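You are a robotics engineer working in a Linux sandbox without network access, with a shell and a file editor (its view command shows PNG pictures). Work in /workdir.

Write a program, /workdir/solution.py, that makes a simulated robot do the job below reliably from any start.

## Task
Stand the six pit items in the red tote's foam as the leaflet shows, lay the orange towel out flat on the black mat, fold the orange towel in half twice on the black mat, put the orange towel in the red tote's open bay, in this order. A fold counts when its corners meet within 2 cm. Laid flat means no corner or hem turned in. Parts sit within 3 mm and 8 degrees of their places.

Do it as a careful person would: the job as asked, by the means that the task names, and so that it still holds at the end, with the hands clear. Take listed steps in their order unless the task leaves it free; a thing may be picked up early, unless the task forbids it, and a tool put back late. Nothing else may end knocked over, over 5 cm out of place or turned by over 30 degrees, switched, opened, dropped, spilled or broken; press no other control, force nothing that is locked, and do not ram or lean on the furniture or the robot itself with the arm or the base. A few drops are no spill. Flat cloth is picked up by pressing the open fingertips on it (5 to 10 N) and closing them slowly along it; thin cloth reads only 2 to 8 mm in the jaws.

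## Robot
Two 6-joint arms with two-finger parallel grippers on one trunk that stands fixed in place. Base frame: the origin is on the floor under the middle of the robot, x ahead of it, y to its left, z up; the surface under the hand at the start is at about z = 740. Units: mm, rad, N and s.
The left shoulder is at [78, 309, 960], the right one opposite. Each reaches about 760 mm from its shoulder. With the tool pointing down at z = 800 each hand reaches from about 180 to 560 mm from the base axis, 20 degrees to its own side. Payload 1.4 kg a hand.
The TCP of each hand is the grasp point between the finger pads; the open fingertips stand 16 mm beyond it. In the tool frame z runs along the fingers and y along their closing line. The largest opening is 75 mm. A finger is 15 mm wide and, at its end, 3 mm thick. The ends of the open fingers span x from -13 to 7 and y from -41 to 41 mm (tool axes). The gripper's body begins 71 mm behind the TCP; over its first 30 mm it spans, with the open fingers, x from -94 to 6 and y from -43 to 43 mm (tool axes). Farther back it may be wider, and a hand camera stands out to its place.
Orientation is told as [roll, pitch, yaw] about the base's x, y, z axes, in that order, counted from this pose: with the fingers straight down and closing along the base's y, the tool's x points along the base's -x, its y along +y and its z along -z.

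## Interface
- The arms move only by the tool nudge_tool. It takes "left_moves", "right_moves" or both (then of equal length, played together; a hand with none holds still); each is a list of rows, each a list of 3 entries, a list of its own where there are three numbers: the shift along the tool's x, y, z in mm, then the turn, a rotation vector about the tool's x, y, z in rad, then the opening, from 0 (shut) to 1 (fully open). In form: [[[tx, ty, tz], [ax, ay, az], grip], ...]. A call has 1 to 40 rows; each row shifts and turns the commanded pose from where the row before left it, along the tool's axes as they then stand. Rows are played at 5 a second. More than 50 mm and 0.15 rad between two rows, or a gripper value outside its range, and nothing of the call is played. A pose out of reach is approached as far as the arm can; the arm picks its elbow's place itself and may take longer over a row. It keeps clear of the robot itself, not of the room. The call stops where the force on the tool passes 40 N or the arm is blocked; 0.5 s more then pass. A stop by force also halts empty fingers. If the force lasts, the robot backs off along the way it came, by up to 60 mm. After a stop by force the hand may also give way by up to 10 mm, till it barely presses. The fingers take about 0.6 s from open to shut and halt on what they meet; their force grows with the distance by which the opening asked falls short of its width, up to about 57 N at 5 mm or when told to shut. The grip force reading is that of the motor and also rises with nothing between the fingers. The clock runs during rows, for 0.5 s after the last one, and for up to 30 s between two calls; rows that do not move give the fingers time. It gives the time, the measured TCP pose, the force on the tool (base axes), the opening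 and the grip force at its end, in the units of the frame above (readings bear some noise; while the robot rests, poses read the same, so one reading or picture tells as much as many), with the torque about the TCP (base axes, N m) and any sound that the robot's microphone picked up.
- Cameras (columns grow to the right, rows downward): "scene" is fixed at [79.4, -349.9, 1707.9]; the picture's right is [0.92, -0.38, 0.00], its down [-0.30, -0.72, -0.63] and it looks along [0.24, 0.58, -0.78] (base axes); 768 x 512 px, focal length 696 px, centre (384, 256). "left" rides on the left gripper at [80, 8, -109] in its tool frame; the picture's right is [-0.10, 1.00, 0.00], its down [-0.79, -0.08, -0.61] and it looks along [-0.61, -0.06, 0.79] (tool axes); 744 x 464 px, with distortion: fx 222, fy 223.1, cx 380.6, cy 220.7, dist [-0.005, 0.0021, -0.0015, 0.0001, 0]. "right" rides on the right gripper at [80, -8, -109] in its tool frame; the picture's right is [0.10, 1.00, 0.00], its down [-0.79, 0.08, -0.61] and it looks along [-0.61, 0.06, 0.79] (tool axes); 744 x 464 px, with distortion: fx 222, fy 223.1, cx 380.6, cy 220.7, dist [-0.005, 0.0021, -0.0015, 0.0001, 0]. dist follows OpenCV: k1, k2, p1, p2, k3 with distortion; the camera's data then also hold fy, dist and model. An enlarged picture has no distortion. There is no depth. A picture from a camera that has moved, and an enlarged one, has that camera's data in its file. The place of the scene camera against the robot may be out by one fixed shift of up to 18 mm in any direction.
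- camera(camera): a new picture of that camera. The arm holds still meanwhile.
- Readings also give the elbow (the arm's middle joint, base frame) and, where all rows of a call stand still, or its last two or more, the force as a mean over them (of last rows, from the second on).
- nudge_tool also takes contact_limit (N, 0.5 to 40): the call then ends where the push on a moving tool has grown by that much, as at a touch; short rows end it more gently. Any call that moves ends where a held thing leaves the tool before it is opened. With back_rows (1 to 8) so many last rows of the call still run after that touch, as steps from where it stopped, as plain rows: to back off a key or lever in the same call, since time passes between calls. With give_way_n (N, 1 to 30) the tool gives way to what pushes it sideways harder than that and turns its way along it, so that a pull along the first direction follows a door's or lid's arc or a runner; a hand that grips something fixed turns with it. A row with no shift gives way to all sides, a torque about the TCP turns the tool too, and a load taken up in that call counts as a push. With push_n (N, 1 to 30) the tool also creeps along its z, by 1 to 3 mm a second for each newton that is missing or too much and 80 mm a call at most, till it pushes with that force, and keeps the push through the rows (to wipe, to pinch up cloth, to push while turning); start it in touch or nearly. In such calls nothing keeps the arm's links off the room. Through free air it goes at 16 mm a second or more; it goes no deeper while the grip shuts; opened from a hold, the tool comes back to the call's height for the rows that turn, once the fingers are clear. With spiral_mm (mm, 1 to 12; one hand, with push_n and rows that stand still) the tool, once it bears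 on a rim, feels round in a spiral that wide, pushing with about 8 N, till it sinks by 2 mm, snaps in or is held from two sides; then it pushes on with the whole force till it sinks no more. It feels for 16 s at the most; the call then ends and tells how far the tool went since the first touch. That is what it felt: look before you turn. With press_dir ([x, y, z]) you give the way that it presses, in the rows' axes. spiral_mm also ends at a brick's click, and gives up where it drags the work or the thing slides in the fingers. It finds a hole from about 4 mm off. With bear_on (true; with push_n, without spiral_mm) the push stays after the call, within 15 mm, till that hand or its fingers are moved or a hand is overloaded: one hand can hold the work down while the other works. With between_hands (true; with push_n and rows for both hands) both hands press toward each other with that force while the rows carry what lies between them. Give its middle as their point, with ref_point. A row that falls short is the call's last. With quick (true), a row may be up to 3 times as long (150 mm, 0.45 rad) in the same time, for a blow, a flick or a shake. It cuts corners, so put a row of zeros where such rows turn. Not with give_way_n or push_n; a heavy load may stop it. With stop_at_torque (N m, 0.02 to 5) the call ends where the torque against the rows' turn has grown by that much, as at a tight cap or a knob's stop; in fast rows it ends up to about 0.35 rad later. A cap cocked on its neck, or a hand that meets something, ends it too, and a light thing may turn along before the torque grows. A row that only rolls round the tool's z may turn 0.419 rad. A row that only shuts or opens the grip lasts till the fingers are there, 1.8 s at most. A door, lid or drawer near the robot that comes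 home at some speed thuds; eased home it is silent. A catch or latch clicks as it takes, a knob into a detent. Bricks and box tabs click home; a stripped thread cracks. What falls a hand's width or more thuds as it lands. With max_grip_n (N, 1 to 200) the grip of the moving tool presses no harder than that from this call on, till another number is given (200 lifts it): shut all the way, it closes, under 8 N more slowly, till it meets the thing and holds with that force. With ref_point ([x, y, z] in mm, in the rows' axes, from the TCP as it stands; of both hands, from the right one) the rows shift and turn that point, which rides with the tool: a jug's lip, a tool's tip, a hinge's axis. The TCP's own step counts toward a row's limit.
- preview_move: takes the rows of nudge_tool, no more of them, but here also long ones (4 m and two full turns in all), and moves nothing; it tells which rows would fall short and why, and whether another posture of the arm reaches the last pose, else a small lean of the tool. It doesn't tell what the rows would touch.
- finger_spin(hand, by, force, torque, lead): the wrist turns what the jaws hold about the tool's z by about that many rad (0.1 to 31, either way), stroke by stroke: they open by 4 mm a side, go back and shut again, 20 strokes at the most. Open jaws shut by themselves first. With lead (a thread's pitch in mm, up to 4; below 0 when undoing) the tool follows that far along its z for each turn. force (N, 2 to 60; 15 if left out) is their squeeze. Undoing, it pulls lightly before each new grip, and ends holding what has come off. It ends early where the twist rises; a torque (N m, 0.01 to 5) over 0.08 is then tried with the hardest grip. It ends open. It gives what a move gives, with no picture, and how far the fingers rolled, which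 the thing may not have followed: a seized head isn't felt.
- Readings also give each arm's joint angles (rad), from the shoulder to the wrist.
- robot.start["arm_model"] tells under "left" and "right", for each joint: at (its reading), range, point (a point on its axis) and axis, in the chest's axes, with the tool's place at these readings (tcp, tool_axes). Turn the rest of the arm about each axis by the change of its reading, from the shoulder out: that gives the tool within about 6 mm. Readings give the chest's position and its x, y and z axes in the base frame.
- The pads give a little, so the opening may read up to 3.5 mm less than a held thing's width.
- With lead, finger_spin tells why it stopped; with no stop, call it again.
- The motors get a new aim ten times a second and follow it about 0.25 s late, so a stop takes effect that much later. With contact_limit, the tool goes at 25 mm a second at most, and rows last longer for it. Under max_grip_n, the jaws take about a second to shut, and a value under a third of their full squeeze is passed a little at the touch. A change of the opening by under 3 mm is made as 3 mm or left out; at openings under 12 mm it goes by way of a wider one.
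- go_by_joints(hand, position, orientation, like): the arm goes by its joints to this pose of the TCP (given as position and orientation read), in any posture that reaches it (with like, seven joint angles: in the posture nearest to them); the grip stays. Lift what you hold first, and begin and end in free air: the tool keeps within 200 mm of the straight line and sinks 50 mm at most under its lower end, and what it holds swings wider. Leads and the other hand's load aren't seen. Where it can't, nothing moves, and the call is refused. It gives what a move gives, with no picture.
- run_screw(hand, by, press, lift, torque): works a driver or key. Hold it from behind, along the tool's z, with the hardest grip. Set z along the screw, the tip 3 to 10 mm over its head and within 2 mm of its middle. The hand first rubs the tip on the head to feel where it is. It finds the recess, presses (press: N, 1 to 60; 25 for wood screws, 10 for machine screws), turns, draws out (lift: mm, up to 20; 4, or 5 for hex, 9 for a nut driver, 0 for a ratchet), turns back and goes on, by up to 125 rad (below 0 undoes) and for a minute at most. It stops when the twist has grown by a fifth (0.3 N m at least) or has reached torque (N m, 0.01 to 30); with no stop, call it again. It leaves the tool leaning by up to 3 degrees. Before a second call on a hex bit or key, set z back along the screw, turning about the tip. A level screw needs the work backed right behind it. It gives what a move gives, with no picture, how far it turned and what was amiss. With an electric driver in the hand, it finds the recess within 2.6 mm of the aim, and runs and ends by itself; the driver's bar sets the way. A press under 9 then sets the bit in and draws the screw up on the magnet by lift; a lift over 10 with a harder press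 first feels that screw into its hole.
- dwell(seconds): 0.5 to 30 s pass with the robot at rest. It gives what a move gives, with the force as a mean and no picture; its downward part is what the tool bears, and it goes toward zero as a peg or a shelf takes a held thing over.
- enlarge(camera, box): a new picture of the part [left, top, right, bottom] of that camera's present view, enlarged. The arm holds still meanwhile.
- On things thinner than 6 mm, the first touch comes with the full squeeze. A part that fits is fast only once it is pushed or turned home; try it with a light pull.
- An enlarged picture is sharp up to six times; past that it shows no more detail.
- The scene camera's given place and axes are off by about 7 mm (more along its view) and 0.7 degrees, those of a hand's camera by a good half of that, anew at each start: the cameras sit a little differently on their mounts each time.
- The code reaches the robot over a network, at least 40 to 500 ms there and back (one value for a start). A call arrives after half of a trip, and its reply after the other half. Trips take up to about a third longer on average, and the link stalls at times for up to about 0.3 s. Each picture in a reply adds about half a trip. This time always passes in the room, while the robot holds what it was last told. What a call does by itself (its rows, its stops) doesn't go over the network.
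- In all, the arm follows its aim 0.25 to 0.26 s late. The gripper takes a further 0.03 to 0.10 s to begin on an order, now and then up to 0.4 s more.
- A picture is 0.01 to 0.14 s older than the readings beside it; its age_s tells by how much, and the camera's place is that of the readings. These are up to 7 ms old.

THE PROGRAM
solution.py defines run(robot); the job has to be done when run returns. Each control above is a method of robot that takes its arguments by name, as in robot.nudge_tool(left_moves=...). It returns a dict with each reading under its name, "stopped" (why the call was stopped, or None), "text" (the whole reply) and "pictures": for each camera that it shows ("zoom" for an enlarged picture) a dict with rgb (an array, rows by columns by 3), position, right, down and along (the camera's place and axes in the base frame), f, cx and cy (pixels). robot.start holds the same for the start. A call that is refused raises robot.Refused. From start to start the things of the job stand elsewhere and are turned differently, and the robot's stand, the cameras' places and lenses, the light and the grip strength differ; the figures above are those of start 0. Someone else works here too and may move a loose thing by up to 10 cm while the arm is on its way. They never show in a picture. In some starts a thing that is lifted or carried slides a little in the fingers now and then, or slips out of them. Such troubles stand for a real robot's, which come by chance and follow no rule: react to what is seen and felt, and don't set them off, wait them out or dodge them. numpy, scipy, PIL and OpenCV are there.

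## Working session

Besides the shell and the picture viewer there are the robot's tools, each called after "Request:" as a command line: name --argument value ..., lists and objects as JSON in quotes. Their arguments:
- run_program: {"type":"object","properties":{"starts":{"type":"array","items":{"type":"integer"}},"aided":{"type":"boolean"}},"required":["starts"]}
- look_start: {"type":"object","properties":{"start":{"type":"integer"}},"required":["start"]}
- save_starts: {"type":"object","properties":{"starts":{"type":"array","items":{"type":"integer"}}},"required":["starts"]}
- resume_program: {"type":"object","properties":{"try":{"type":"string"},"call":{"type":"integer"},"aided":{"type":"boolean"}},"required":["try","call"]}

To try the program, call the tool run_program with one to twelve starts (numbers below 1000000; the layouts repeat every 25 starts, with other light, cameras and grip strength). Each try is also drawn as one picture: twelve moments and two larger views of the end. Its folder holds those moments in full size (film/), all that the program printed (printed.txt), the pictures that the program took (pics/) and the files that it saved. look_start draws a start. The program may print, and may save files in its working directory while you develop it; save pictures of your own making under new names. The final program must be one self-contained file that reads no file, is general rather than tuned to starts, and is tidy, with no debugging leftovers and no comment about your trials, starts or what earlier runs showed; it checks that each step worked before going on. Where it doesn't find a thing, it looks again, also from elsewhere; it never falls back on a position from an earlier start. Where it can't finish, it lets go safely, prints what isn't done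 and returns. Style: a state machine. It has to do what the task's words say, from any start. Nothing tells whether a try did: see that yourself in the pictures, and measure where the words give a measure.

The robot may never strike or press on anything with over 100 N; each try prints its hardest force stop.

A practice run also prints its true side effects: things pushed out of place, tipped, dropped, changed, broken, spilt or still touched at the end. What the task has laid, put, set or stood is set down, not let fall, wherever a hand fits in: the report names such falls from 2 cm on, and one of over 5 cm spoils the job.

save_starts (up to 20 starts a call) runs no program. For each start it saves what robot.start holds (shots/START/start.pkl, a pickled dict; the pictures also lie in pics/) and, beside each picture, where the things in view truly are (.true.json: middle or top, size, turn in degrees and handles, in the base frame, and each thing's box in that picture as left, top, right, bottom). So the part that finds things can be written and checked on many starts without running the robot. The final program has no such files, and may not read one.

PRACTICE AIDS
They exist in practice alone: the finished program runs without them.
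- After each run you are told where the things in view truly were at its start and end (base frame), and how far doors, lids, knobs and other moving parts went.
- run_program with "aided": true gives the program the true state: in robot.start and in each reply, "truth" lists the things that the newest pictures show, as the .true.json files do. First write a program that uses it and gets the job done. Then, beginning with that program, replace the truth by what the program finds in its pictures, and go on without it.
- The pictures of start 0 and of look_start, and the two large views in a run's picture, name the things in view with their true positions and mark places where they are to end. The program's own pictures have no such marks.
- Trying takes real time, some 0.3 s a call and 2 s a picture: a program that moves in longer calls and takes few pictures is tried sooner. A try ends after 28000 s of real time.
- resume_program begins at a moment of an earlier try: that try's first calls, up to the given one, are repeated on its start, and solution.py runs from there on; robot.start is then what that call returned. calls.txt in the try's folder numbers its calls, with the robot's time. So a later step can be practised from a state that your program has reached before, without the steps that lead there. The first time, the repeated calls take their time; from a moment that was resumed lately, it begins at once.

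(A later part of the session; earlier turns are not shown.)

```bash
cd /workdir && cat src/30_rig.py
```

```text
# ---------------------------------------------------------------- moving and looking

NEVER = 1e3


@dataclass
class Block:
    """An upright obstacle: the pose of its foot, its radius or half sides, and its height."""
    frame: np.ndarray
    half: tuple
    height: float
    hollow: bool = False

    @property
    def top(self):
        return self.frame[2, 3] + self.height

    def across(self, points):
        """Level distance from the obstacle's side."""
        local = (points - self.frame[:3, 3]) @ self.frame[:3, :2]
        if len(self.half) == 1:
            return length(local) - self.half[0]
        across = corner_distance(abs(local[..., 0]) - self.half[0], abs(local[..., 1]) - self.half[1])
        return abs(across + 1.5) - 1.5 if self.hollow else across

    def corners(self):
        foot = outline(self.half, sum(self.half) / 2)[0]
        return carry(self.frame, np.vstack([at_height(foot, 0.0), at_height(foot, self.height)]))


@dataclass
class Heap:
    """An upright obstacle over a convex outline that runs anticlockwise."""
    foot: np.ndarray
    top: float

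    def across(self, points):
        outward = unit(np.roll(self.foot, -1, 0) - self.foot)[:, ::-1] * [1, -1]
        return (points[..., :2] @ outward.T - np.sum(self.foot * outward, 1)).max(-1)

    def corners(self):
        return np.vstack([at_height(self.foot, 0.0), at_height(self.foot, self.top / 2)])


def corner_distance(a, b):
    """Signed distance from a right-angled corner, given those from its two sides."""
    return np.hypot(np.maximum(a, 0), np.maximum(b, 0)) + np.minimum(np.maximum(a, b), 0)


def room_distance(points):
    """Distance to what stands round the mat: sill, window, leaflet, and the next table's things."""
    x, y, z = np.moveaxis(points, -1, 0)
    sill = np.maximum(320 - y, z - 140)
    window = 385 - y
    leaflet = np.maximum(np.maximum(0.9 * (172 + 0.45 * z - x), y - 40), z - 270)
    next_table = np.maximum(y + 565, z - 80)
    return np.minimum(np.minimum(sill, window), np.minimum(leaflet, next_table))


def between(a, b, speed, turn_speed=0.12):
    """Poses on the straight way from a to b, one for each row."""
    twist = twist_between(a, b)
    count = int(np.ceil(max(length(twist[3:]) / speed, length(twist[:3]) / turn_speed, 1)))
    return [twisted(a, twist * (i + 1) / count) for i in range(count)]


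class Rig:
    """The robot, moved and read in the world frame."""

    def __init__(self, robot):
        self.robot = robot
        self.readings = dict(robot.start)
        self.aim = {hand: self.read(hand) for hand in HANDS}
        self.opening = {hand: min(self.width(hand), FULL_OPENING) for hand in HANDS}
        self.calibration = None
        self.blocks = {}
        self.filled = set()
        self.load = dict.fromkeys(HANDS)
        self.pressed = set()

    def call(self, control, **arguments):
        try:
            reply = getattr(self.robot, control)(**arguments)
        except self.robot.Refused as refusal:
            raise StepFailed(f"{control} was refused: {refusal}") from refusal
        self.readings.update(reply)
        return reply

    def read(self, hand):
        turn = Rotation.from_euler("xyz", self.readings[hand + "_orientation"]).as_matrix()
        return pose(self.readings[hand + "_position"], turn @ TOOL_DOWN)

    def joints(self, hand):
        return np.delete(self.readings[hand + "_joint angles"], 2)

    def width(self, hand):
        return self.readings[hand + "_gripper_width"]

    def tool(self, hand):
        return self.calibration.true_pose(hand, self.read(hand), self.joints(hand))

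    def root(self, hand):
        return carry(self.calibration.base, arm_root(hand)[None])[0]

    def solve(self, hand, tools):
        return solve_joints(hand, inverse(self.calibration.base) @ tools)

    def hand_points(self, hand, opening=None):
        """Tool-frame points and radii of the hand and of what it holds."""
        points, radii = hand_balls(self.width(hand) if opening is None else opening)
        if self.load[hand] is None:
            return points, radii
        return np.vstack([points, self.load[hand]]), np.r_[radii, np.zeros(len(self.load[hand]))]

    def body(self, hand, q, opening=None):
        """World points and radii of the whole arm and of what it holds."""
        arm, arm_radii = arm_balls(hand, q)
        points, radii = self.hand_points(hand, opening)
        points = np.concatenate([carry(link_frames(hand, q)[6], points), arm], -2)
        return carry(self.calibration.base, points), np.r_[radii, arm_radii]

    def bulk(self, hand, q):
        """A few large balls round the arm, for keeping the two arms apart."""
        arm, radii = arm_balls(hand, q)
        balls = np.vstack([HAND_BALLS, [(-5, 0, -5, 25), (-25, 35, -55, 40), (-25, -35, -55, 40), (-60, 0, -85, 55)]])
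        points = np.concatenate([carry(link_frames(hand, q)[6], balls[:, :3]), arm], -2)
        return carry(self.calibration.base, points), np.r_[balls[:, 3], radii]

    def arms_apart(self, hand, q, other_q):
        (a, a_radii), (b, b_radii) = self.bulk(hand, q), self.bulk(OTHER[hand], other_q)
        return (length(a[..., :, None, :] - b[..., None, :, :]) - a_radii[:, None] - b_radii).min((-1, -2))

    def obstacles(self):
        base, tote = self.calibration.base, self.calibration.tote
        return {"trunk": Block(base @ pose([45, 0, 790]), (132, 442), 67),
                "mast": Block(base @ pose([-30, 0, 850]), (60,), 1000),
                "rim": Block(tote, tuple(TOTE_HALF), RIM_TOP, hollow=True),
                "foam": Block(tote @ flat_pose(*FOAM_MIDDLE, 0), tuple(FOAM_HALF), FOAM_TOP), **self.blocks}

    def distance(self, points, spare=()):
        """Distance from points to the nearest obstacle that is not spared."""
        nearest = room_distance(points)
        if "table" not in spare:
            nearest = np.minimum(nearest, points[..., 2])
        for name, block in self.obstacles().items():
            if name not in spare:
                nearest = np.minimum(nearest, corner_distance(block.across(points), points[..., 2] - block.top))
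        return nearest

    def pose_costs(self, hand, tools, opening, spare=()):
        """How awkward each tool pose is for working on the table; NEVER or more where it cannot be taken."""
        costs = np.full(tools.shape[:-2], NEVER)
        lean = np.arccos(np.clip(-tools[..., 2, 2], -1, 1))
        index = np.nonzero(lean < 1.0)
        q, margin = self.solve(hand, tools[index])
        margin = np.minimum(margin, self.solve(hand, shifted(tools[index], 50 * UP))[1] + 0.1)
        index, q, margin = tuple(axis[margin > 0.05] for axis in index), q[margin > 0.05], margin[margin > 0.05]
        points, radii = self.body(hand, q, opening)
        floor = (self.distance(points, (*spare, *self.blocks)) - radii).min(-1)
        room = (self.distance(points, (*spare, "table", "foam", "rim", "towel")) - radii).min(-1)
        costs[index] = (lean[index] ** 2 + 6 * np.maximum(0.25 - margin, 0) + 0.1 * abs(q[:, 5])
                        + 0.02 * np.maximum(7 - room, 0) ** 2 + NEVER * ((floor < 0) | (room < -5)))
        if "towel" in self.blocks and "towel" not in spare:
            costs[index] += 0.03 * np.maximum(-(self.distance(points, spare) - radii).min(-1), 0)
        return costs

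    def clearance(self, hand, q, spare=(), opening=None):
        points, radii = self.body(hand, q, opening)
        return (self.distance(points, spare) - radii).min(-1)

    def play(self, aims, openings=None, **options):
        """Plays base-frame aims row by row; tells why the robot stopped, or None."""
        count = max(len(way) for way in aims.values())
        for first in range(0, count, 40):
            moves, reached = {}, dict(self.aim)
            for hand, way in aims.items():
                rows = moves[hand + "_moves"] = []
                widths = np.broadcast_to((openings or {}).get(hand, self.opening[hand]), count)
                for i in range(first, min(first + 40, count)):
                    goal = way[min(i, len(way) - 1)]
                    step = inverse(reached[hand]) @ goal
                    reached[hand], self.opening[hand] = goal, float(np.clip(widths[i], 0, FULL_OPENING))
                    rows.append([step[:3, 3].tolist(), to_rotvec(step[:3, :3]).tolist(),
                                 self.opening[hand] / FULL_OPENING])
            stopped = self.call("nudge_tool", **moves, **options)["stopped"]
            for hand in aims:
                behind = twist_between(reached[hand], self.read(hand))
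                strayed = length(behind[3:]) > 25 or length(behind[:3]) > 0.1
                self.aim[hand] = reached[hand]
                if stopped or strayed or "push_n" in options:
                    self.aim[hand] = self.read(hand)
                    self.pressed.add(hand)
            if stopped:
                return stopped
        return None

    def hang_free(self, hand):
        """Once a hand that pressed on something is in free air again, its aim is where it is."""
        if hand in self.pressed:
            self.aim[hand] = self.read(hand)
            self.pressed.remove(hand)

    def follow(self, ways, openings=None, **options):
        """Takes the hands through world poses, one for each row."""
        aims = {hand: [self.aim[hand]] + [self.calibration.reading_for(hand, tool) for tool in way]
                for hand, way in ways.items()}
        lead = {hand: between(way[0], way[1], 48, 0.145)[:-1] for hand, way in aims.items()}
        extra = max(len(rows) for rows in lead.values())
        aims = {hand: way[:1] * (extra - len(lead[hand])) + lead[hand] + way[1:] for hand, way in aims.items()}
        return self.play(aims, openings, **options)

    def move(self, hand, goal, speed=30, opening=None, **options):
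        """Takes one hand straight to a world pose, at so many mm a row."""
        way = between(self.aim[hand], self.calibration.reading_for(hand, goal), speed)
        return self.play({hand: way}, None if opening is None else {hand: opening}, **options)

    def shift(self, hand, by, speed=20, **options):
        """Shifts the hand's aim by a world vector."""
        goal = shifted(self.aim[hand], np.asarray(by) @ self.calibration.base[:3, :3])
        return self.play({hand: between(self.aim[hand], goal, speed)}, **options)

    def lower(self, hand, goal, limit=12):
        """Takes a hand down to a world pose, keeping its present lag; tells whether it met something."""
        miss = twist_between(self.read(hand), self.calibration.reading_for(hand, goal))
        return self.play({hand: between(self.aim[hand], twisted(self.aim[hand], miss), 5)}, contact_limit=limit)

    def settle(self, hand, goal, within=0.6, tries=5):
        """Works the soft, sticky joints up to a nearby pose."""
        for _ in range(tries):
            miss = twist_between(self.read(hand), self.calibration.reading_for(hand, goal))
            if length(miss[3:] * [1, 1, 0.6]) < within and length(miss[:3]) < 0.02:
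                return
            aim = twisted(self.aim[hand], miss * np.repeat([0.5, 0.9], 3))
            self.play({hand: between(self.aim[hand], aim, 10) + [aim]})

    def grip(self, hand, opening, rows=1, **options):
        widths = np.linspace(min(self.width(hand), FULL_OPENING), opening, rows + 1)[1:]
        return self.play({hand: [self.aim[hand]] * rows}, {hand: widths}, **options)

    def let_go(self, hand):
        """Opens the fingers a little and, if the hand is low, raises it."""
        self.load[hand] = None
        if self.opening[hand] < 1:
            self.grip(hand, self.width(hand) + 16, rows=2)
        height = self.tool(hand)[2, 3]
        if height < 95:
            self.shift(hand, (115 - height) * UP)

    def route(self, hand, goal_q, spare=()):
        """Postures on a clear way through the joints' space."""
        start, other_q = self.joints(hand), self.joints(OTHER[hand])
        share = np.linspace(0, 1, 25)[:, None]
        straight = start + share * (goal_q - start)
        rng = np.random.default_rng(0)

        def room(q):
            return np.minimum(self.clearance(hand, q, spare), self.arms_apart(hand, q, other_q))

        ends = room(np.array([start, goal_q]))
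        need = np.minimum(25, np.minimum(ends[0] - 1 + 120 * share[:, 0], ends[1] - 1 + 120 * share[::-1, 0]))
        bow, shape = np.zeros((2, 6)), np.sin(np.pi * share * [1, 2])
        for size, count in ((0, 1), (0.2, 60), (0.3, 80), (0.3, 80), (0.2, 80)):
            bows = bow + size * rng.normal(size=(count, 2, 6)) * [[1], [0.4]] * [0.5, 1, 1, 1, 0.5, 0.3]
            bows[0] = bow
            ways = np.clip(straight + shape @ bows, np.minimum(JOINT_LOW + 0.02, straight),
                           np.maximum(JOINT_HIGH - 0.02, straight))
            lack = np.maximum(need - room(ways), 0)
            best = np.argmin(lack.sum(1) + 3 * length(bows.reshape(count, -1)))
            bow = bows[best]
            if lack[best].max() < 1:
                return ways[best]
        if (room(ways[best]) < np.minimum(need, 8)).any():
            raise StepFailed(f"the {hand} arm has no clear way")
        return ways[best]

    def travel(self, hand, goal, opening=None, spare=(), speed=45):
        """Takes one hand through free air to a world pose."""
        self.hang_free(hand)
        goal_q, margin = solve_joints(hand, self.calibration.reading_for(hand, goal))
        if margin < -0.25:
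            raise StepFailed(f"the {hand} arm does not reach")
        way = self.route(hand, np.clip(goal_q, JOINT_LOW + 0.01, JOINT_HIGH - 0.01), spare)
        self.pass_through(hand, np.concatenate([self.aim[hand][None], link_frames(hand, way[1:])[6]]), speed, opening)

    def glide(self, hand, goal, gap=15, speed=15):
        """Carries a load level and low, round or over what is in the way, so that it cannot fall far."""
        self.hang_free(hand)
        start, share = self.tool(hand), np.linspace(0, 1, 40)[:, None]
        turn = goal[:3, :3] @ start[:3, :3].T
        yaw = np.arctan2(turn[1, 0] - turn[0, 1], turn[0, 0] + turn[1, 1])
        tilts = from_rotvec(share * to_rotvec(turn_about(2, -yaw) @ turn)) @ start[:3, :3]
        turns = turn_about(2, share.T * [[yaw], [yaw - np.copysign(2 * np.pi, yaw)]]) @ tilts
        bows = np.random.default_rng(0).normal(size=(60, 2, 2)) * np.linspace(0, 90, 60)[:, None, None] * [[1], [0.5]]
        places = start[:3, 3] + share * (goal - start)[:3, 3] + at_height(np.sin(np.pi * share * [1, 2]) @ bows, 0.0)
        tools = pose(places[:, None], turns).reshape(-1, len(share), 4, 4)
        points, radii = self.hand_points(hand)
        points = carry(tools, points)
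        ground = np.zeros(points.shape[:-1])
        for block in self.obstacles().values():
            ground = np.maximum(ground, block.top * (block.across(points) < radii + 10))
        lift = maximum_filter1d(np.maximum(ground + radii + gap - points[..., 2], 0).max(-1), 3)
        tools[..., 2, 3] += lift
        q, margin = self.solve(hand, tools)
        room = np.minimum((room_distance(points + lift[..., None, None] * UP) - radii).min(-1),
                          self.arms_apart(hand, q, self.joints(OTHER[hand])))
        bad = (margin < 0.02) | (room < min(gap, room[:, [0, -1]].min() - 1))
        cost = np.sum(length(np.diff(tools[..., :3, 3], axis=1)) * (20 + lift[:, 1:]), 1) + 1e7 * bad.any(1)
        if cost.min() >= 1e7:
            return self.travel(hand, shifted(goal, 25 * UP), speed=speed)
        marks = [self.aim[hand]] + [self.calibration.reading_for(hand, tool) for tool in tools[cost.argmin()]]
        self.pass_through(hand, np.array(marks), speed)

    def pass_through(self, hand, marks, speed, opening=None):
        """Plays a chain of base-frame aims at an even pace."""
        steps = np.array([twist_between(a, b) for a, b in zip(marks, marks[1:])])
        time = np.r_[0, np.cumsum(np.maximum(length(steps[:, 3:]) / speed, length(steps[:, :3]) / 0.135) + 1e-6)]
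        rows = np.interp(np.linspace(0, time[-1], int(np.ceil(time[-1])) + 1)[1:-1], time, np.arange(len(marks)))
        aims = [twisted(marks[int(row)], steps[int(row)] * (row % 1)) for row in rows] + [marks[-1]] * 2
        stopped = self.play({hand: aims}, None if opening is None else {hand: opening})
        if stopped or length(self.read(hand)[:3, 3] - marks[-1][:3, 3]) > 30:
            raise StepFailed(f"the {hand} arm fell short ({stopped})")

    def rest_pose(self, hand):
        """A raised pose near the arm's own shoulder that is clear of the room and of the work."""
        swings = np.radians(np.arange(-50, 80, 10))
        q = np.tile([0, -0.55, 2.15, 1.2, np.pi / 2, 0], (len(swings), 1))
        q[:, 0] = -swings
        merit = np.minimum(self.clearance(hand, q), 50) - 10 * abs(swings - 0.45)
        return self.calibration.base @ link_frames(hand, q[merit.argmax()])[6]

    def rest(self, hand):
        goal = self.rest_pose(hand)
        if length(goal[:3, 3] - self.tool(hand)[:3, 3]) > 60:
            self.travel(hand, goal)

    def calibrate(self, pictures):
        """Starts the calibration from pictures of the present moment; tells whether they show the station."""
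        mat = find_mat(pictures)
        if mat is None:
            return False

        def agreement(order):
            self.calibration = Calibration(mat, pictures[0].stated[:3, 2])
            for picture in order:
                if picture.camera != "scene":
                    self.calibration.see_fingers(picture, self.width(picture.camera))
                self.register(picture)
            return sum(picture.merit for picture in order)

        merit = agreement(max((pictures[i:] + pictures[:i] for i in range(len(pictures))), key=agreement))
        self.calibration.settled = True
        return merit > 60

    def register(self, picture):
        """Finds the picture's true pose, with the robot's own parts masked out."""
        hand = picture.camera
        picture.hidden[:] = 0
        arm = () if hand == "scene" else (self.read(hand), self.joints(hand))
        picture.frame, _ = self.calibration.camera_frame(picture, *(arm or (None, None)))
        for other in HANDS:
            tool = self.tool(other)
            parts = [finger_points(self.width(other), side) for side in (1, -1)] + [BODY_CORNERS]
            if other == hand:
                parts = [piece for finger in parts[:2] for piece in (finger[:24], finger[18:])] + parts[2:]
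                parts.append(np.array(list(itertools.product((-14, -44), (-32, 32), (-100, -175))), float))
            else:
                picture.hide_balls(*self.body(other, self.joints(other)))
            for points in parts:
                if other == hand or picture.depth(carry(tool, points)).min() > 30:
                    picture.hide_hull(carry(tool, points), 1.0 if other == hand else 6)
        by_robot = picture.hidden.copy()
        loads = [carry(self.tool(other), load) for other, load in self.load.items() if load is not None]
        for points in loads + [block.corners() for block in self.blocks.values()]:
            if picture.depth(points).min() > 20:
                picture.hide_hull(points, 2)
        self.calibration.see_station(picture, *arm, filled=self.filled)
        picture.hidden = by_robot
        return picture

    def look(self, camera, around=None, margin=15):
        """A registered picture; enlarged round the given world points, if any."""
        if around is None or camera == "scene":
            lens = self.register(Picture(self.call("camera", camera=camera)["pictures"][camera], camera))
            if around is None:
                return lens
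        else:
            lens = Picture(self.robot.start["pictures"][camera], camera)
            lens.frame, _ = self.calibration.camera_frame(lens, self.read(camera), self.joints(camera))
        pixels = np.clip(lens.project(around), 0, lens.size)
        low, high = pixels.min(0) - margin, pixels.max(0) + margin
        size = lens.size * np.clip(((high - low) / lens.size).max(), 1 / 5.5, 0.97)
        corner = np.clip((low + high - size) / 2, 0, lens.size - size)
        reply = self.call("enlarge", camera=camera, box=np.r_[corner, corner + size].astype(int).tolist())
        return self.register(Picture(reply["pictures"]["zoom"], camera))

    def viewpoint(self, hand, target, distance, steep=1.0):
        """A clear tool pose whose camera sees the target, ahead of the fingertips, from high above."""
        azimuth, lean, roll, far, ahead = (grid.ravel() for grid in np.meshgrid(
            heading(target - self.root(hand)) + np.radians([-30, -15, 0, 15, 30]), np.radians(np.arange(-18, 80, 8)),
            [0.0], distance * np.array([0.85, 1, 1.2, 1.5]), np.radians([12, 18, 24, 30])))
        turn = tool_turn(azimuth, lean, roll)
        sight = np.column_stack([-np.sin(ahead), 0 * ahead, np.cos(ahead)]) * far[:, None]
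        tools = pose(target - np.einsum("nij,nj->ni", turn, sight + camera_mount(hand)[:3, 3]), turn)
        q, margin = self.solve(hand, tools)
        cost = (steep * abs(lean + ahead) + abs(np.log(far / distance)) + 1.5 * abs(ahead - 0.3)
                + 0.2 * abs(q[:, 5]) + 20 * np.maximum(0.1 - margin, 0)
                + 0.1 * np.maximum(35 - self.clearance(hand, q), 0))
        return tools[cost.argmin()]

    def nearest_hand(self, place):
        return min(HANDS, key=lambda hand: length(self.root(hand) - place))

    def lookouts(self):
        """Hands and the places that they look at in a search, nearest to where a hand is first."""
        targets = at_height(np.array([(0, -110), (-10, -390), (0, 130), (-130, -230), (130, -230)]), 0.0)
        pairs = [(hand, target) for hand in HANDS for target in targets if length(self.root(hand) - target) < 800]
        return sorted(pairs, key=lambda pair: length(self.tool(pair[0])[:3, 3] - pair[1]))

    def make_way(self, hand, goal):
        """Rests the other arm if it is near this hand's way to the goal."""
        way = np.linspace(self.joints(hand), self.solve(hand, goal)[0], 8)
        if self.arms_apart(hand, way, self.joints(OTHER[hand])).min() < 70:
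            self.rest(OTHER[hand])

    def go(self, hand, goal, **options):
        self.make_way(hand, goal)
        self.travel(hand, goal, **options)
```

```bash
cd /workdir && cat src/35_finding.py src/90_main.py
```

```text
# ---------------------------------------------------------------- finding the six items

TOWEL_HUES = (12, 38, 0.3)
WORK_LOW, WORK_HIGH = np.array([-195.0, -540.0]), np.array([195.0, 320.0])


def turned(*sections):
    return np.vstack([at_height(ring(32) * radius, z) for radius, z in sections])


def boxed(half, low, high, y=0.0, rounding=0.2):
    quarters = ring(32).reshape(4, 8, 2)
    corners = (np.sign(quarters[:, 1:2]) * np.subtract(half, rounding) + rounding * quarters).reshape(-1, 2)
    return np.vstack([at_height(corners + [0, y], z) for z in (low, high)])


@dataclass
class Item:
    """An item as convex parts about the middle of its foot, turned as it stands in its pocket."""
    name: str
    hues: tuple         # degrees, then the least saturation; empty for white
    coloured: list
    dark: list
    grip_height: float
    symmetry: int       # how many turns about its axis leave it alike

    def __post_init__(self):
        self.middle, self.half = POCKETS[self.name]
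        self.points = np.vstack(self.coloured + self.dark)
        self.height = self.points[:, 2].max()
        self.round = len(self.half) == 1

    def sunk(self):
        """What shows of the item above the foam when it is seated."""
        lowest = [-np.inf, -np.inf, FOAM_TOP - POCKET_FLOOR]
        coloured, dark = ([np.maximum(part, lowest) for part in parts if part[:, 2].max() > lowest[2]]
                          for parts in (self.coloured, self.dark))
        return replace(self, coloured=coloured, dark=dark)

    def resting_poses(self, tipped):
        """Its poses on a level surface at the origin, upright first, with the span of distinct yaws."""
        quarter = np.pi / 2
        turns = [np.eye(3), turn_about(1, quarter)]
        turns += [turn_about(1, -quarter)] if self.symmetry == 1 else []
        turns += [turn_about(0, quarter)] if self.symmetry == 2 else []
        turns += [turn_about(1, np.pi)] if self.height < 50 else []
        poses = []
        for turn in turns if tipped else turns[:1]:
            points = self.points @ turn.T
            low, high = points.min(0), points.max(0)
            span = 2 * np.pi / (self.symmetry if abs(turn[2, 2]) > 0.5 else 1)
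            poses.append((pose(-at_height((low + high) / 2, low[2]), turn), span))
        return poses


ITEMS = {item.name: item for item in [
    Item("pink grease pot", (292, 337, 0.3), [turned((14, 0), (14, 26))], [turned((14, 26), (14, 35))], 30, 24),
    Item("purple step gauge", (245, 290, 0.35),
         [boxed((7, 18), 0, 29, -22)] + [boxed((7, 5.5), 0, 26 - 3 * i, 1.5 + 11 * i) for i in range(4)], [], 31, 1),
    Item("blue cleaner bottle", (195, 230, 0.6), [turned((10.5, 0.4), (10.5, 45), (7, 51))],
         [turned((7, 51), (7, 59)), turned((3.9, 59), (1.6, 72))], 44, 24),
    Item("yellow oil bottle", (35, 66, 0.5), [turned((13, 0.4), (13, 51), (9.3, 56))],
         [turned((7, 56.5), (7, 65)), turned((3.9, 65), (1.6, 78))], 49, 24),
    Item("green battery tin", (120, 185, 0.35),
         [boxed((15.7, 27.7), 0, 26, rounding=4.4), boxed((16, 28), 26, 34, rounding=4.4)], [], 32, 2),
    Item("clear wheel tube", (), [turned((16, 0), (16, 5)), turned((16, 43), (16, 48))],
         [turned((12.8, 5), (12.8, 43))], 42, 24)]}


def likeness(picture, hues):
    """How much each pixel has the colour, from 0 to 1."""
    hue, saturation, value = cv2.split(cv2.cvtColor(cv2.GaussianBlur(picture.rgb, (0, 0), 0.8), cv2.COLOR_RGB2HSV))
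    if not hues:
        mat = picture.project(at_height(np.random.default_rng(0).uniform(-1, 1, (3000, 2)) * MAT_HALF, 0.0))
        mat = picture.sample(value, mat)[picture.shows(mat)]
        dark = np.percentile(mat, 35) if len(mat) > 20 else 50
        return np.float32(np.clip((value * (1 - saturation) - dark) / (20 + 1.2 * dark) - 0.3, 0, 1) * (saturation < 0.4))
    first, last, least = hues
    return np.float32(((hue > first) & (hue < last)) * np.clip((saturation - least) / 0.12 + 0.5, 0, 1)
                      * np.clip(saturation * value / 10 - 0.8, 0, 1))


def silhouette(picture, item, frame):
    """Points of the item on its visible outline, and the outline's normals in the picture."""
    parts = item.coloured + item.dark
    hulls = []
    for part in parts:
        pixels = picture.project(carry(frame, part))
        order = cv2.convexHull(np.float32(pixels), returnPoints=False).ravel()
        order = np.r_[order, order[0]]
        hulls.append((part[order], pixels[order], unit(np.diff(pixels[order], axis=0))[:, ::-1] * [1, -1]))
    ranges = [length(carry(frame, part).mean(0) - picture.eye) for part in parts]
    spacing = max(3.0, 2.5 * picture.focal[0] / ranges[0])
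    points, normals = [], []
    for i, (corners, pixels, outward) in enumerate(hulls):
        way = np.r_[0, np.cumsum(length(np.diff(pixels, axis=0)))]
        stops = np.arange(spacing / 2, way[-1], spacing)
        local = np.column_stack([np.interp(stops, way, column) for column in corners.T])
        at = picture.project(carry(frame, local))
        seen = picture.shows(at)
        for j, (_, other, other_outward) in enumerate(hulls):
            if j != i and (ranges[j] < ranges[i] or not item.dark):
                seen &= np.sum((at[:, None] - other[:-1]) * other_outward, -1).max(1) > 0.5
        points.append(local[seen])
        normals.append(outward[np.searchsorted(way, stops) - 1][seen])
    return np.vstack(points), np.vstack(normals)


def fit_item(picture, item, frame, cov):
    """The item's pose refined on its outline; cov is the doubt of a twist about its middle."""
    middle = frame @ pose([0, 0, item.height / 2])

    def moved(change):
        return twisted(middle, change) @ pose([0, 0, -item.height / 2])

    def edges_at(change):
        points, normals = silhouette(picture, item, moved(change))
        noise = max(1.0, 0.3 * picture.focal[0] / length(middle[:3, 3] - picture.eye))
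        return [Edges(lambda d: picture.project(carry(moved(d), points)), normals,
                      lambda *where: any_step(picture, *where), noise)]

    fit = fit_edges(edges_at, cov)
    return moved(fit.change), fit


def colour_spots(picture, colour, z, size):
    """Places in the work area, at height z, that stand out by the colour; the clearest first."""
    cell = 3.0
    grid = np.stack(np.meshgrid(*(np.arange(a - 45, b + 45, cell) for a, b in zip(WORK_LOW, WORK_HIGH))), -1)
    pixels = picture.project(at_height(grid, z))
    view = np.float32(picture.sample(colour, pixels) * picture.shows(pixels))
    spots = cv2.GaussianBlur(view, (0, 0), size / cell / 4) - cv2.GaussianBlur(view, (0, 0), size / cell / 1.6)
    peaks = (spots == cv2.dilate(spots, np.ones((15, 15)))) & (spots > 0.08)
    peaks &= ((grid > WORK_LOW) & (grid < WORK_HIGH)).all(-1)
    return grid[peaks][np.argsort(-spots[peaks])]


def match_colour(picture, colour, item, frame, reach):
    """Slides the item's coloured shape over the picture; gives the best pose and how well it agrees."""
    middle = carry(frame, np.vstack(item.coloured)).mean(0)
    at = picture.project(middle)
    step = max(1.0, picture.focal[0] / max(picture.depth(middle), 40))
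    parts = [(carry(frame, part), i < len(item.coloured)) for i, part in enumerate(item.coloured + item.dark)]
    half = int(min(abs(picture.project(carry(frame, item.points)) - at).max() / step, 90)) + 5
    shape = np.zeros((2 * half + 1,) * 2, np.uint8)
    for points, coloured in sorted(parts, key=lambda part: -length(part[0].mean(0) - picture.eye)):
        corners = np.int32(((picture.project(points) - at) / step + half) * 16)
        cv2.fillConvexPoly(shape, cv2.convexHull(corners), int(coloured), shift=4)
    rim = cv2.dilate(shape, np.ones((9, 9))) - shape
    pixels = at + step * (np.moveaxis(np.indices((2 * (half + reach) + 1,) * 2)[::-1], 0, -1) - half - reach)
    seen = np.float32(picture.shows(pixels))
    window = picture.sample(colour, pixels) * seen
    inside, around, area = (cv2.matchTemplate(image, np.float32(mask), cv2.TM_CCORR)
                            for image, mask in ((window, shape), (window, rim), (seen, shape)))
    agreement = inside / (0.6 * area + 0.4 * shape.sum() + 1.5 * around + 1)
    best = np.unravel_index(agreement.argmax(), agreement.shape)
    found = picture.on_plane(at + step * (np.array(best[::-1]) - reach), middle[2])
    return agreement[best], shifted(frame, found - middle)


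def ground_height(tote, place):
    """Height of the surface under a place: mat, foam or bay."""
    local = carry(inverse(tote), at_height(place, 0.0)[None])[0, :2]
    if (abs(local - FOAM_MIDDLE) < FOAM_HALF + 3).all():
        return FOAM_TOP
    return BAY_FLOOR if (abs(local) < TOTE_HALF).all() else 0.0


def find_item(picture, item, tote, tipped=False):
    """How sure it is (0 to 1) that the picture shows the item, and its pose on the mat or the tote."""
    colour = likeness(picture, item.hues)
    matches = []
    for face, (rest, span) in enumerate(item.resting_poses(tipped)):
        heights = carry(rest, np.vstack(item.coloured))[:, 2]
        spots = colour_spots(picture, colour, heights.mean() if item.hues else heights.max() - 2, 30)
        for spot in spots[:3 if item.hues else 8]:
            tries = [match_colour(picture, colour, item, flat_pose(*spot, yaw, ground_height(tote, spot)) @ rest, 28)
                     for yaw in np.arange(0, span - 0.1, np.radians(10))]
            _, frame = max(tries, key=lambda match: match[0])
            for yaw in np.arange(0, span - 0.1, np.pi):
                either_way = frame @ inverse(rest) @ flat_pose(0, 0, yaw) @ rest
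                matches.append((match_colour(picture, colour, item, either_way, 14), 0.85 if face else 1.0))
    found = [(0.0, None)]
    for (agreement, frame), likely in sorted(matches, key=lambda match: -match[0][0] * match[1])[:4 + 2 * tipped]:
        if agreement > 0.2:
            frame, fit = fit_item(picture, item, frame, np.diag(np.square([0.003, 0.003, 0.08, 2.5, 2.5, 0.3])))
            found.append((likely * agreement ** 0.4 * fit.share ** 0.6, frame))
    return max(found, key=lambda match: match[0])


def towel_heap(pictures):
    """The crumpled towel as an obstacle: where all the pictures that show the place are orange."""
    grid = np.stack(np.meshgrid(np.arange(-220, 221, 5.0), np.arange(-280, 321, 5.0)), -1)
    votes = np.zeros(grid.shape[:2])
    for picture in pictures:
        pixels = picture.project(at_height(grid, 12.0))
        orange = cv2.dilate(likeness(picture, TOWEL_HUES), np.ones((7, 7)))
        votes += picture.shows(pixels) * np.where(picture.sample(orange, pixels) > 0.5, 1, -1)
    count, labels, stats, _ = cv2.connectedComponentsWithStats(np.uint8(votes > 0))
    if count < 2 or stats[1:, 4].max() < 100:
        return None
    return Heap(cv2.convexHull(np.float32(grid[labels == 1 + stats[1:, 4].argmax()]))[:, 0], 85.0)
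# ---------------------------------------------------------------- the state machine

class Settler:
    """States that find the mat and the tote and calibrate the hands' cameras."""

    def __init__(self, rig):
        self.rig = rig
        self.done = False

    def undone(self):
        return [] if self.done else ["find the mat and the tote"]

    def begin(self):
        rig = self.rig
        if not rig.calibrate([Picture(rig.call("camera", camera=camera)["pictures"][camera], camera)
                              for camera in ("scene",) + HANDS]):
            raise StepFailed("no picture shows the mat and the tote")
        return self.look_at_fingers

    def look_at_fingers(self):
        rig = self.rig
        for hand in HANDS:
            tips = np.vstack([finger_points(rig.width(hand), side)[:24] for side in (1, -1)])
            rig.calibration.see_fingers(rig.look(hand, carry(rig.tool(hand), tips)), rig.width(hand))
        self.done = True
        return None

    def recover(self):
        """Raises the hands a little, for another view."""
        rig = self.rig
        rig.play({hand: between(rig.aim[hand], shifted(rig.aim[hand], 40 * UP), 20) for hand in HANDS})
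        return self.begin


def run_states(machine, patience):
    """Steps through a machine's states; after a failed step it goes on with the machine's recovery."""
    state = machine.begin
    while state is not None and patience > 0:
        try:
            state = state()
        except StepFailed as failure:
            print(f"Setback: {failure}.")
            state, patience = machine.recover, patience - 1


def run(robot):
    rig = Rig(robot)
    machines = [(Settler(rig), 4), (Packer(rig), 30)]
    for machine, patience in machines:
        run_states(machine, patience)
        if machine.undone():
            break
    undone = [step for machine, _ in machines for step in machine.undone()]
    print("Not done: " + "; ".join(undone) + "." if undone else "The pit kit is packed.")
```

```bash
cd /workdir && cat src/40_items.py; cat dev/ed.py
```

```text
# ---------------------------------------------------------------- standing the items in the foam

ITEM_GRIP_N = 35
PICK_PLAY, RELEASE_PLAY = 16.0, 8.0
TOTE_ROOM_X, TOTE_ROOM_Y = 30.0, 26.0      # how far the tote can slide before it meets the leaflet or the mat


def grasps_of(item):
    """Tool poses in the item's frame, as [like turn of the item, kind of grasp], with each kind's width and cost."""
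    kinds = []
    for azimuth in np.arange(0, 2 * np.pi / item.symmetry - 0.01, np.pi / 2):
        width = 2 * (item.half[0] if item.round else abs(turn_about(2, azimuth)[:2, 1] @ item.half))
        for lean, back in itertools.product(np.radians(np.arange(-180, 180, 7.5)), (0, 9)):
            if width < FULL_OPENING - 10:
                tool = pose([0, -9 * (item.symmetry == 1), item.grip_height], tool_turn(azimuth, lean))
                kinds.append((tool @ pose([0, 0, -back]), round(width), back / 15 + width / 100))
    tools, widths, costs = map(np.array, zip(*kinds))
    return flat_pose(0, 0, np.arange(item.symmetry) * 2 * np.pi / item.symmetry)[:, None] @ tools, widths, costs


def block_of(item, frame):
    if frame[2, 2] > 0.95:
        return Block(frame, item.half, item.height)
    points = carry(frame, item.points)
    middle, sides, degrees = cv2.minAreaRect(np.float32(points[:, :2]))
    return Block(flat_pose(*middle, np.radians(degrees)), (sides[0] / 2, sides[1] / 2), points[:, 2].max())


def like_turn(item, frame, wanted):
    """Among the poses in which the item looks as in this one, the one turned most like the wanted pose."""
    count = 360 if item.round else item.symmetry
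    frames = frame @ flat_pose(0, 0, np.arange(count) * 2 * np.pi / count)
    return frames[np.sum(frames[:, :3, :3] * wanted[:3, :3], (1, 2)).argmax()]


@dataclass
class Transfer:
    """One pick and place; the grasp is the tool's pose in the item's frame."""
    hand: str
    grasp: np.ndarray
    width: float
    start: np.ndarray
    end: np.ndarray
    into_pocket: bool


class Packer:
    """States that stand the six items in the foam; each state gives the next one."""

    def __init__(self, rig):
        self.rig = rig
        self.poses = {}
        self.item = self.transfer = self.tote_home = None
        self.drawn_out = False
        self.setbacks = Counter()
        self.chance = np.random.default_rng(0)

    def undone(self):
        return [f"stand the {name} in the foam" for name in ITEMS if name not in self.rig.filled]

    def begin(self):
        rig = self.rig
        pictures = [rig.look(camera, MAT_CORNERS, margin=8) for camera in ("scene",) + HANDS]
        self.tote_home = rig.calibration.tote
        self.survey(pictures, 0.5)
        heap = towel_heap(pictures)
        if heap is not None:
            rig.blocks["towel"] = heap
        return self.choose

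    def choose(self):
        waiting = [item for name, item in ITEMS.items() if name not in self.rig.filled and self.setbacks[name] < 12]
        if not waiting:
            return self.finish
        for self.item in waiting:
            if self.item.name not in self.poses:
                return self.search
        swept = self.swept_by_tote()
        in_the_way = [item for item in waiting
                      if swept is not None and swept.across(carry(self.poses[item.name], item.points)).min() < 0]
        if swept is not None and not in_the_way:
            return self.draw_tote_out
        self.item = (in_the_way or waiting)[0]
        self.transfer = self.plan(swept)
        return self.hover

    def search(self):
        rig, item = self.rig, self.item
        for hand, target in rig.lookouts():
            rig.go(hand, rig.viewpoint(hand, target, 300), opening=FULL_OPENING)
            rig.look(hand)
            picture = rig.look(hand, target + at_height(ring(8) * 190, 0.0))
            self.survey([picture], 0.6)
            sure, frame = find_item(picture, item, rig.calibration.tote, tipped=True)
            if sure > 0.3 and self.examine(hand, item, frame):
                return self.choose
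        self.setbacks[item.name] += 5
        raise StepFailed(f"the {item.name} is nowhere to be seen")

    def hover(self):
        rig, item, transfer = self.rig, self.item, self.transfer
        tool = transfer.start @ transfer.grasp
        tool[2, 3] = carry(transfer.start, item.points)[:, 2].max() + FINGERTIP + 20
        rig.go(transfer.hand, tool, opening=FULL_OPENING)
        self.survey([rig.look(transfer.hand)], 0.68)
        if not self.examine(transfer.hand, item, self.poses[item.name]):
            raise StepFailed(f"the {item.name} is not where it was seen")
        self.note(item, like_turn(item, self.poses[item.name], transfer.start))
        if length(carry(self.poses[item.name] - transfer.start, item.points)).max() < 7:
            return self.pick
        self.setbacks[item.name] += 0.4
        return self.choose

    def pick(self):
        rig, item, transfer, hand = self.rig, self.item, self.transfer, self.transfer.hand
        tool = self.poses[item.name] @ transfer.grasp
        rig.grip(hand, transfer.width + PICK_PLAY)
        rig.settle(hand, shifted(tool, (rig.tool(hand)[2, 3] - tool[2, 3] - 10) * UP), within=3.5, tries=3)
        if rig.lower(hand, tool):
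            raise StepFailed(f"the fingers met something on their way down to the {item.name}")
        rig.settle(hand, tool, within=1.3, tries=3)
        rig.grip(hand, transfer.width - 1, rows=3, max_grip_n=ITEM_GRIP_N)
        rig.grip(hand, 0)
        if not -4.5 < rig.width(hand) - transfer.width < 2.5:
            raise StepFailed(f"the fingers did not close on the {item.name}")
        grasp = inverse(self.poses[item.name]) @ rig.tool(hand)
        across = carry(inverse(grasp), item.points)[:, 1]
        self.forget(item)
        self.hold(grasp @ pose([0, (across.min() + across.max()) / 2, 0]))
        rig.shift(hand, 25 * UP, speed=12)
        return self.carry_over

    def carry_over(self):
        rig, hand = self.rig, self.transfer.hand
        self.check_hold()
        goal = self.end_tool(32 if self.transfer.into_pocket else 18)
        rig.make_way(hand, goal)
        rig.glide(hand, goal)
        self.look_in_hand()
        return self.insert if self.transfer.into_pocket else self.set_down

    def insert(self):
        rig, hand = self.rig, self.transfer.hand
        depth = FOAM_TOP - POCKET_FLOOR
        for attempt in range(4):
            if rig.pose_costs(hand, self.end_tool(4)[None], rig.width(hand))[0] >= NEVER:
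                raise StepFailed(f"the {self.item.name} sits badly in the fingers")
            rig.settle(hand, self.end_tool(depth + 7), within=1.5)
            self.look_in_hand()
            rig.settle(hand, self.end_tool(depth + 2), within=0.6)
            rig.shift(hand, -24 * UP, speed=3, contact_limit=8)
            if attempt and self.height_left() > 3.5:
                rig.play({hand: [rig.aim[hand]] * 2}, push_n=8, spiral_mm=4, press_dir=(-rig.tool(hand)[2, :3]).tolist())
            self.check_hold()
            if self.height_left() < 7:
                return self.release
            rig.shift(hand, (30 if attempt else 20) * UP, speed=10)
            rig.hang_free(hand)
            rig.calibration.loosen("tote", [1, 1, 0.005])
        raise StepFailed(f"the {self.item.name} does not go into its pocket")

    def set_down(self):
        self.rig.settle(self.transfer.hand, self.end_tool(6), within=2, tries=3)
        self.rig.shift(self.transfer.hand, -14 * UP, speed=3, contact_limit=6)
        return self.release

    def release(self):
        rig, item, transfer, hand = self.rig, self.item, self.transfer, self.transfer.hand
        plays = [play for play in (24, 16, 12) if rig.clearance(hand, rig.joints(hand), ("table", "foam", "rim"),
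                                                                transfer.width + play) > 2]
        rig.grip(hand, transfer.width + max(plays, default=RELEASE_PLAY), rows=3)
        rig.load[hand] = None
        rig.shift(hand, (item.height + 15) * UP, speed=12)
        rig.calibration.loosen("tote", [0.7, 0.7, 0.004])
        self.note(item, transfer.end)
        self.survey([rig.look(hand)], 0.68, but=item)
        if transfer.into_pocket and not self.check_seat(hand, item):
            raise StepFailed(f"the {item.name} is not seated")
        self.setbacks[item.name] += 0.6
        return self.choose

    def draw_tote_out(self):
        self.drag_tote(shifted(self.tote_home, self.tote_shift()))
        self.drawn_out = True
        return self.choose

    def finish(self):
        rig = self.rig
        shift = (rig.calibration.tote - self.tote_home)[:3, 3]
        if self.drawn_out and length(shift) > 45 and self.setbacks["tote"] < 3:
            self.setbacks["tote"] += 1
            self.drag_tote(shifted(self.tote_home, [TOTE_ROOM_X, TOTE_ROOM_Y, 0]))
        foam = carry(rig.calibration.tote, at_height(FOAM_MIDDLE, FOAM_TOP)[None])[0]
        hand = rig.nearest_hand(foam)
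        rig.go(hand, rig.viewpoint(hand, foam, 240), opening=FULL_OPENING)
        rig.look(hand)
        seated = [self.check_seat(hand, ITEMS[name], least=0.3) for name in sorted(rig.filled)]
        return None if all(seated) else self.choose

    def recover(self):
        """Sets down what is still held, lets go and rises."""
        rig = self.rig
        if self.item is not None:
            self.setbacks[self.item.name] += 1
        for hand in HANDS:
            if rig.load[hand] is not None and rig.width(hand) > 5 and self.transfer.into_pocket:
                return self.put_aside
            if rig.load[hand] is not None and rig.width(hand) > 5:
                rig.shift(hand, -rig.tool(hand)[2, 3] * UP, speed=5, contact_limit=7)
            rig.let_go(hand)
        return self.choose if self.tote_home is not None else self.begin

    def put_aside(self):
        rig, transfer = self.rig, self.transfer
        transfer.into_pocket = False
        rig.shift(transfer.hand, 15 * UP)
        frames = self.relay_poses(replace(self.item, symmetry=1), False)
        costs = rig.pose_costs(transfer.hand, frames @ transfer.grasp, transfer.width + PICK_PLAY)
        transfer.end = frames[(costs + frames[:, 1, 3] / 500).argmin()]
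        return self.carry_over

    def pocket(self, item):
        return self.rig.calibration.tote @ flat_pose(*item.middle, 0, POCKET_FLOOR)

    def note(self, item, frame):
        self.poses[item.name] = frame
        self.rig.blocks[item.name] = block_of(item, frame)

    def forget(self, item):
        self.poses.pop(item.name, None)
        self.rig.blocks.pop(item.name, None)
        self.rig.filled.discard(item.name)

    def survey(self, pictures, least, but=None):
        """Notes the waiting items that the pictures show in a new place."""
        for name, item in ITEMS.items():
            if name not in self.rig.filled and item is not but:
                sure, frame = max((find_item(picture, item, self.rig.calibration.tote) for picture in pictures),
                                  key=lambda match: match[0])
                if sure > least and (name not in self.poses or self.rig.blocks[name].across(frame[:3, 3]) > 0):
                    self.note(item, frame)

    def examine(self, hand, item, frame):
        """Finds the item anew in an enlarged picture of its place; tells whether it is there."""
        picture = self.rig.look(hand, carry(frame, item.points), margin=25)
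        sure, frame = find_item(picture, item, self.rig.calibration.tote, tipped=True)
        self.forget(item)
        if sure > 0.45:
            self.note(item, frame)
        return sure > 0.45

    def check_seat(self, hand, item, least=0.4):
        """Whether the item stands upright and fully down in its pocket."""
        rig = self.rig
        picture = rig.look(hand, carry(self.pocket(item), item.points), margin=25)
        seat = self.pocket(item)
        for name in rig.filled - {item.name}:
            if length(self.poses[name][:2, 3] - picture.eye[:2]) < length(seat[:2, 3] - picture.eye[:2]):
                picture.hide_hull(carry(self.pocket(ITEMS[name]), ITEMS[name].points), 1)
        frame, fit = fit_item(picture, item.sunk(), seat, np.diag(np.square([0.02, 0.02, 0.02, 0.6, 0.6, 1.5])))
        seated = fit.share > least and abs(frame[2, 3] - seat[2, 3]) < 3 and frame[2, 2] > np.cos(np.radians(7))
        self.forget(item)
        if seated:
            self.note(item, seat)
            rig.filled.add(item.name)
        return seated

    def grasp_costs(self, hand, frames, play):
        """For each pose of the item and kind of grasp: what it costs, and with which like turn."""
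        grasps, widths, extra = grasps_of(self.item)
        tools = frames[:, None, None] @ grasps
        costs = np.zeros(tools.shape[:-2]) + extra
        for width in set(widths):
            costs[..., widths == width] += self.rig.pose_costs(hand, tools[:, :, widths == width], width + play,
                                                               (self.item.name,))
        return costs.min(1), costs.argmin(1)

    def relay_poses(self, item, tipped, barred=None):
        """Poses on free parts of the mat where the item can be set down and taken anew."""
        spots = at_height(np.array(list(itertools.product(np.arange(-135, 136, 30), np.arange(-200, 201, 40)))), 10.0)
        room = self.rig.distance(spots, (item.name, "table"))
        if barred is not None:
            room = np.minimum(room, barred.across(spots))
        frames = []
        for rest, span in item.resting_poses(tipped):
            free = spots[room >= min(length(carry(rest, item.points)[:, :2]).max() + 15, room.max())]
            for spot in self.chance.permutation(free)[:10 if tipped else 24]:
                frames += [flat_pose(*spot[:2], yaw) @ rest for yaw in np.arange(0, span - 0.1, np.pi / 6)]
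        return np.array(frames)

    def plan(self, barred):
        """The first transfer of the cheapest chain that ends in the pocket, or else off the barred area."""
        item, start = self.item, self.poses[self.item.name]
        grasps, widths, _ = grasps_of(item)
        stops = [(start[None], PICK_PLAY), (self.pocket(item)[None], RELEASE_PLAY)]
        for enough in (2.5, NEVER / 2):
            frames = np.concatenate([part for part, _ in stops])
            costs, turns = np.stack([np.concatenate([self.grasp_costs(hand, *stop) for stop in stops], 1)
                                     for hand in HANDS], 2)
            costs += min(0.3 * int(self.setbacks[item.name]), 1.5) * self.chance.random(costs.shape)
            to_go = np.where(np.arange(len(frames)) == 1, 0.0, NEVER)
            for _ in range(3):
                to_go[2:] = (costs[2:] + (costs + to_go[:, None, None]).min(0)).min((1, 2)) + 1.0
            if barred is not None:
                to_go[1], to_go[2:] = NEVER, length(frames[2:, :3, 3] - start[:3, 3]) / 300
            total = costs[0] + costs + to_go[:, None, None]
            end, hand, kind = np.unravel_index(total.argmin(), total.shape)
            if total.min() < enough:
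                taken, put = (grasps[int(turns[i, hand, kind]), kind] for i in (0, end))
                return Transfer(HANDS[hand], taken, widths[kind], start, frames[end] @ put @ inverse(taken), end == 1)
            stops.append((self.relay_poses(item, start[2, 2] < 0.9, barred), PICK_PLAY))
        raise StepFailed(f"no grasp takes the {item.name} to its pocket")

    def hold(self, grasp):
        self.transfer.grasp = grasp
        self.rig.load[self.transfer.hand] = carry(inverse(grasp), self.item.points[::4])

    def check_hold(self):
        if self.rig.width(self.transfer.hand) < self.transfer.width - 8:
            raise StepFailed(f"the {self.item.name} slipped")

    def look_in_hand(self):
        """Measures how the item sits between the fingers."""
        rig, item, hand = self.rig, self.item, self.transfer.hand
        self.check_hold()
        rig.look(hand)
        points = carry(rig.tool(hand) @ inverse(self.transfer.grasp), item.points[item.points[:, 2] < 53])
        picture = rig.look(hand, np.vstack([points, points - 15 * UP]), margin=22)
        tool = rig.tool(hand)
        axes = np.kron(np.eye(2), tool[:3, :3])

        def refit(frame, slid):
            doubt = [0.012, 0.05 * slid, 0.012, 2 * slid, 0.7, 2 * slid]
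            return fit_item(picture, item, frame, axes @ np.diag(np.square(doubt)) @ axes.T)

        believed = tool @ inverse(self.transfer.grasp)
        (frame, fit), (slid_frame, slid_fit) = refit(believed, 1), refit(refit(believed, 4)[0], 1)
        if slid_fit.matched > 1.1 * fit.matched and slid_fit.share > fit.share:
            frame, fit = slid_frame, slid_fit
        if fit.share > 0.4:
            self.hold(inverse(frame) @ tool)

    def end_tool(self, above=0.0):
        end = self.transfer.end
        if self.transfer.into_pocket:
            end = like_turn(self.item, self.pocket(self.item), end)
        return shifted(end @ self.transfer.grasp, above * UP)

    def height_left(self):
        return (self.rig.tool(self.transfer.hand) - self.end_tool())[2, 3]

    def tote_shift(self):
        """The least shift of the tote that brings all pockets out from under the robot's shoulder plate."""
        shifts = np.array([(0, 0, 0)] + [(TOTE_ROOM_X, y, 0) for y in range(-30, 160, 2)], float)
        points = np.vstack([carry(self.tote_home @ flat_pose(*item.middle, 0), item.points) for item in ITEMS.values()])
        room = self.rig.obstacles()["trunk"].across(points + shifts[:, None]).min(1)
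        return shifts[np.argmax(np.minimum(room, 10) - 0.02 * length(shifts) - 8 * (length(shifts) > 45))]

    def swept_by_tote(self):
        """The area that has to be free for drawing the tote out; None if it can stay where it is."""
        if self.drawn_out or not self.tote_shift().any():
            return None
        return Block(shifted(self.tote_home, self.tote_shift()), tuple(TOTE_HALF + 18), RIM_TOP)

    def drag_tote(self, goal):
        """Slides the tote to a pose by a grip on its rim."""
        rig = self.rig
        grasps = np.array([pose([x, TOTE_HALF[1] - 1.5, RIM_TOP], tool_turn(azimuth, lean))
                           for x in range(-30, 100, 15) for azimuth in (0, np.pi) for lean in (-0.25, 0, 0.25, 0.5)])
        costs = np.array([rig.pose_costs(hand, np.array([rig.calibration.tote, goal])[:, None] @ grasps, 26, ("rim",))
                          for hand in HANDS]).sum(1) + abs(grasps[:, 0, 3] + 15) / 100
        side, best = np.unravel_index(costs.argmin(), costs.shape)
        if costs.min() >= NEVER:
            raise StepFailed("no hand reaches the tote's rim")
        hand = HANDS[side]
        rig.go(hand, shifted(rig.calibration.tote @ grasps[best], 40 * UP), opening=26)
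        rig.look(hand)
        tool = rig.calibration.tote @ grasps[best]
        rig.settle(hand, shifted(tool, 28 * UP), within=3, tries=3)
        if rig.lower(hand, tool):
            raise StepFailed("the fingers met something on their way down to the rim")
        rig.settle(hand, tool, within=1.5, tries=3)
        rig.grip(hand, 0, rows=3, max_grip_n=ITEM_GRIP_N)
        grasp = inverse(rig.calibration.tote) @ rig.tool(hand)
        rig.shift(hand, 16 * UP, speed=6)
        for lift in (6, 0, 0):
            blocked = rig.lower(hand, shifted(goal @ grasp, lift * UP), limit=20)
            if not blocked:
                rig.settle(hand, shifted(goal @ grasp, lift * UP), within=1.5, tries=2)
            tote = rig.tool(hand) @ inverse(grasp)
            rig.calibration.move_tote([*tote[:2, 3], heading(tote[:, 0])])
            rig.look(hand)
            grasp = inverse(shifted(rig.calibration.tote, tote[2, 3] * UP)) @ rig.tool(hand)
            if blocked:
                break
        rig.let_go(hand)
        rig.calibration.loosen("tote", [3, 3, 0.02])
        rig.look(hand)
        for name in rig.filled:
            self.note(ITEMS[name], self.pocket(ITEMS[name]))
        if length((rig.calibration.tote - goal)[:2, 3]) > 5:
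            raise StepFailed("the tote did not follow")
import glob
class Ed:
    def __init__(s,n): s.f=glob.glob(f'/workdir/src/{n}_*.py')[0] if isinstance(n,int) or n.isdigit() else n; s.s=open(s.f).read()
    def rep(s,a,b):
        assert s.s.count(a)==1,(s.s.count(a),a); s.s=s.s.replace(a,b); return s.save()
    def span(s,a,z,b):
        assert s.s.count(a)==1,(s.s.count(a),a); i=s.s.index(a); j=s.s.index(z,i+1) if z else len(s.s); s.s=s.s[:i]+b+s.s[j:]; return s.save()
    def before(s,a,b): return s.rep(a,b+a)
    def save(s): open(s.f,'w').write(s.s); return s
```

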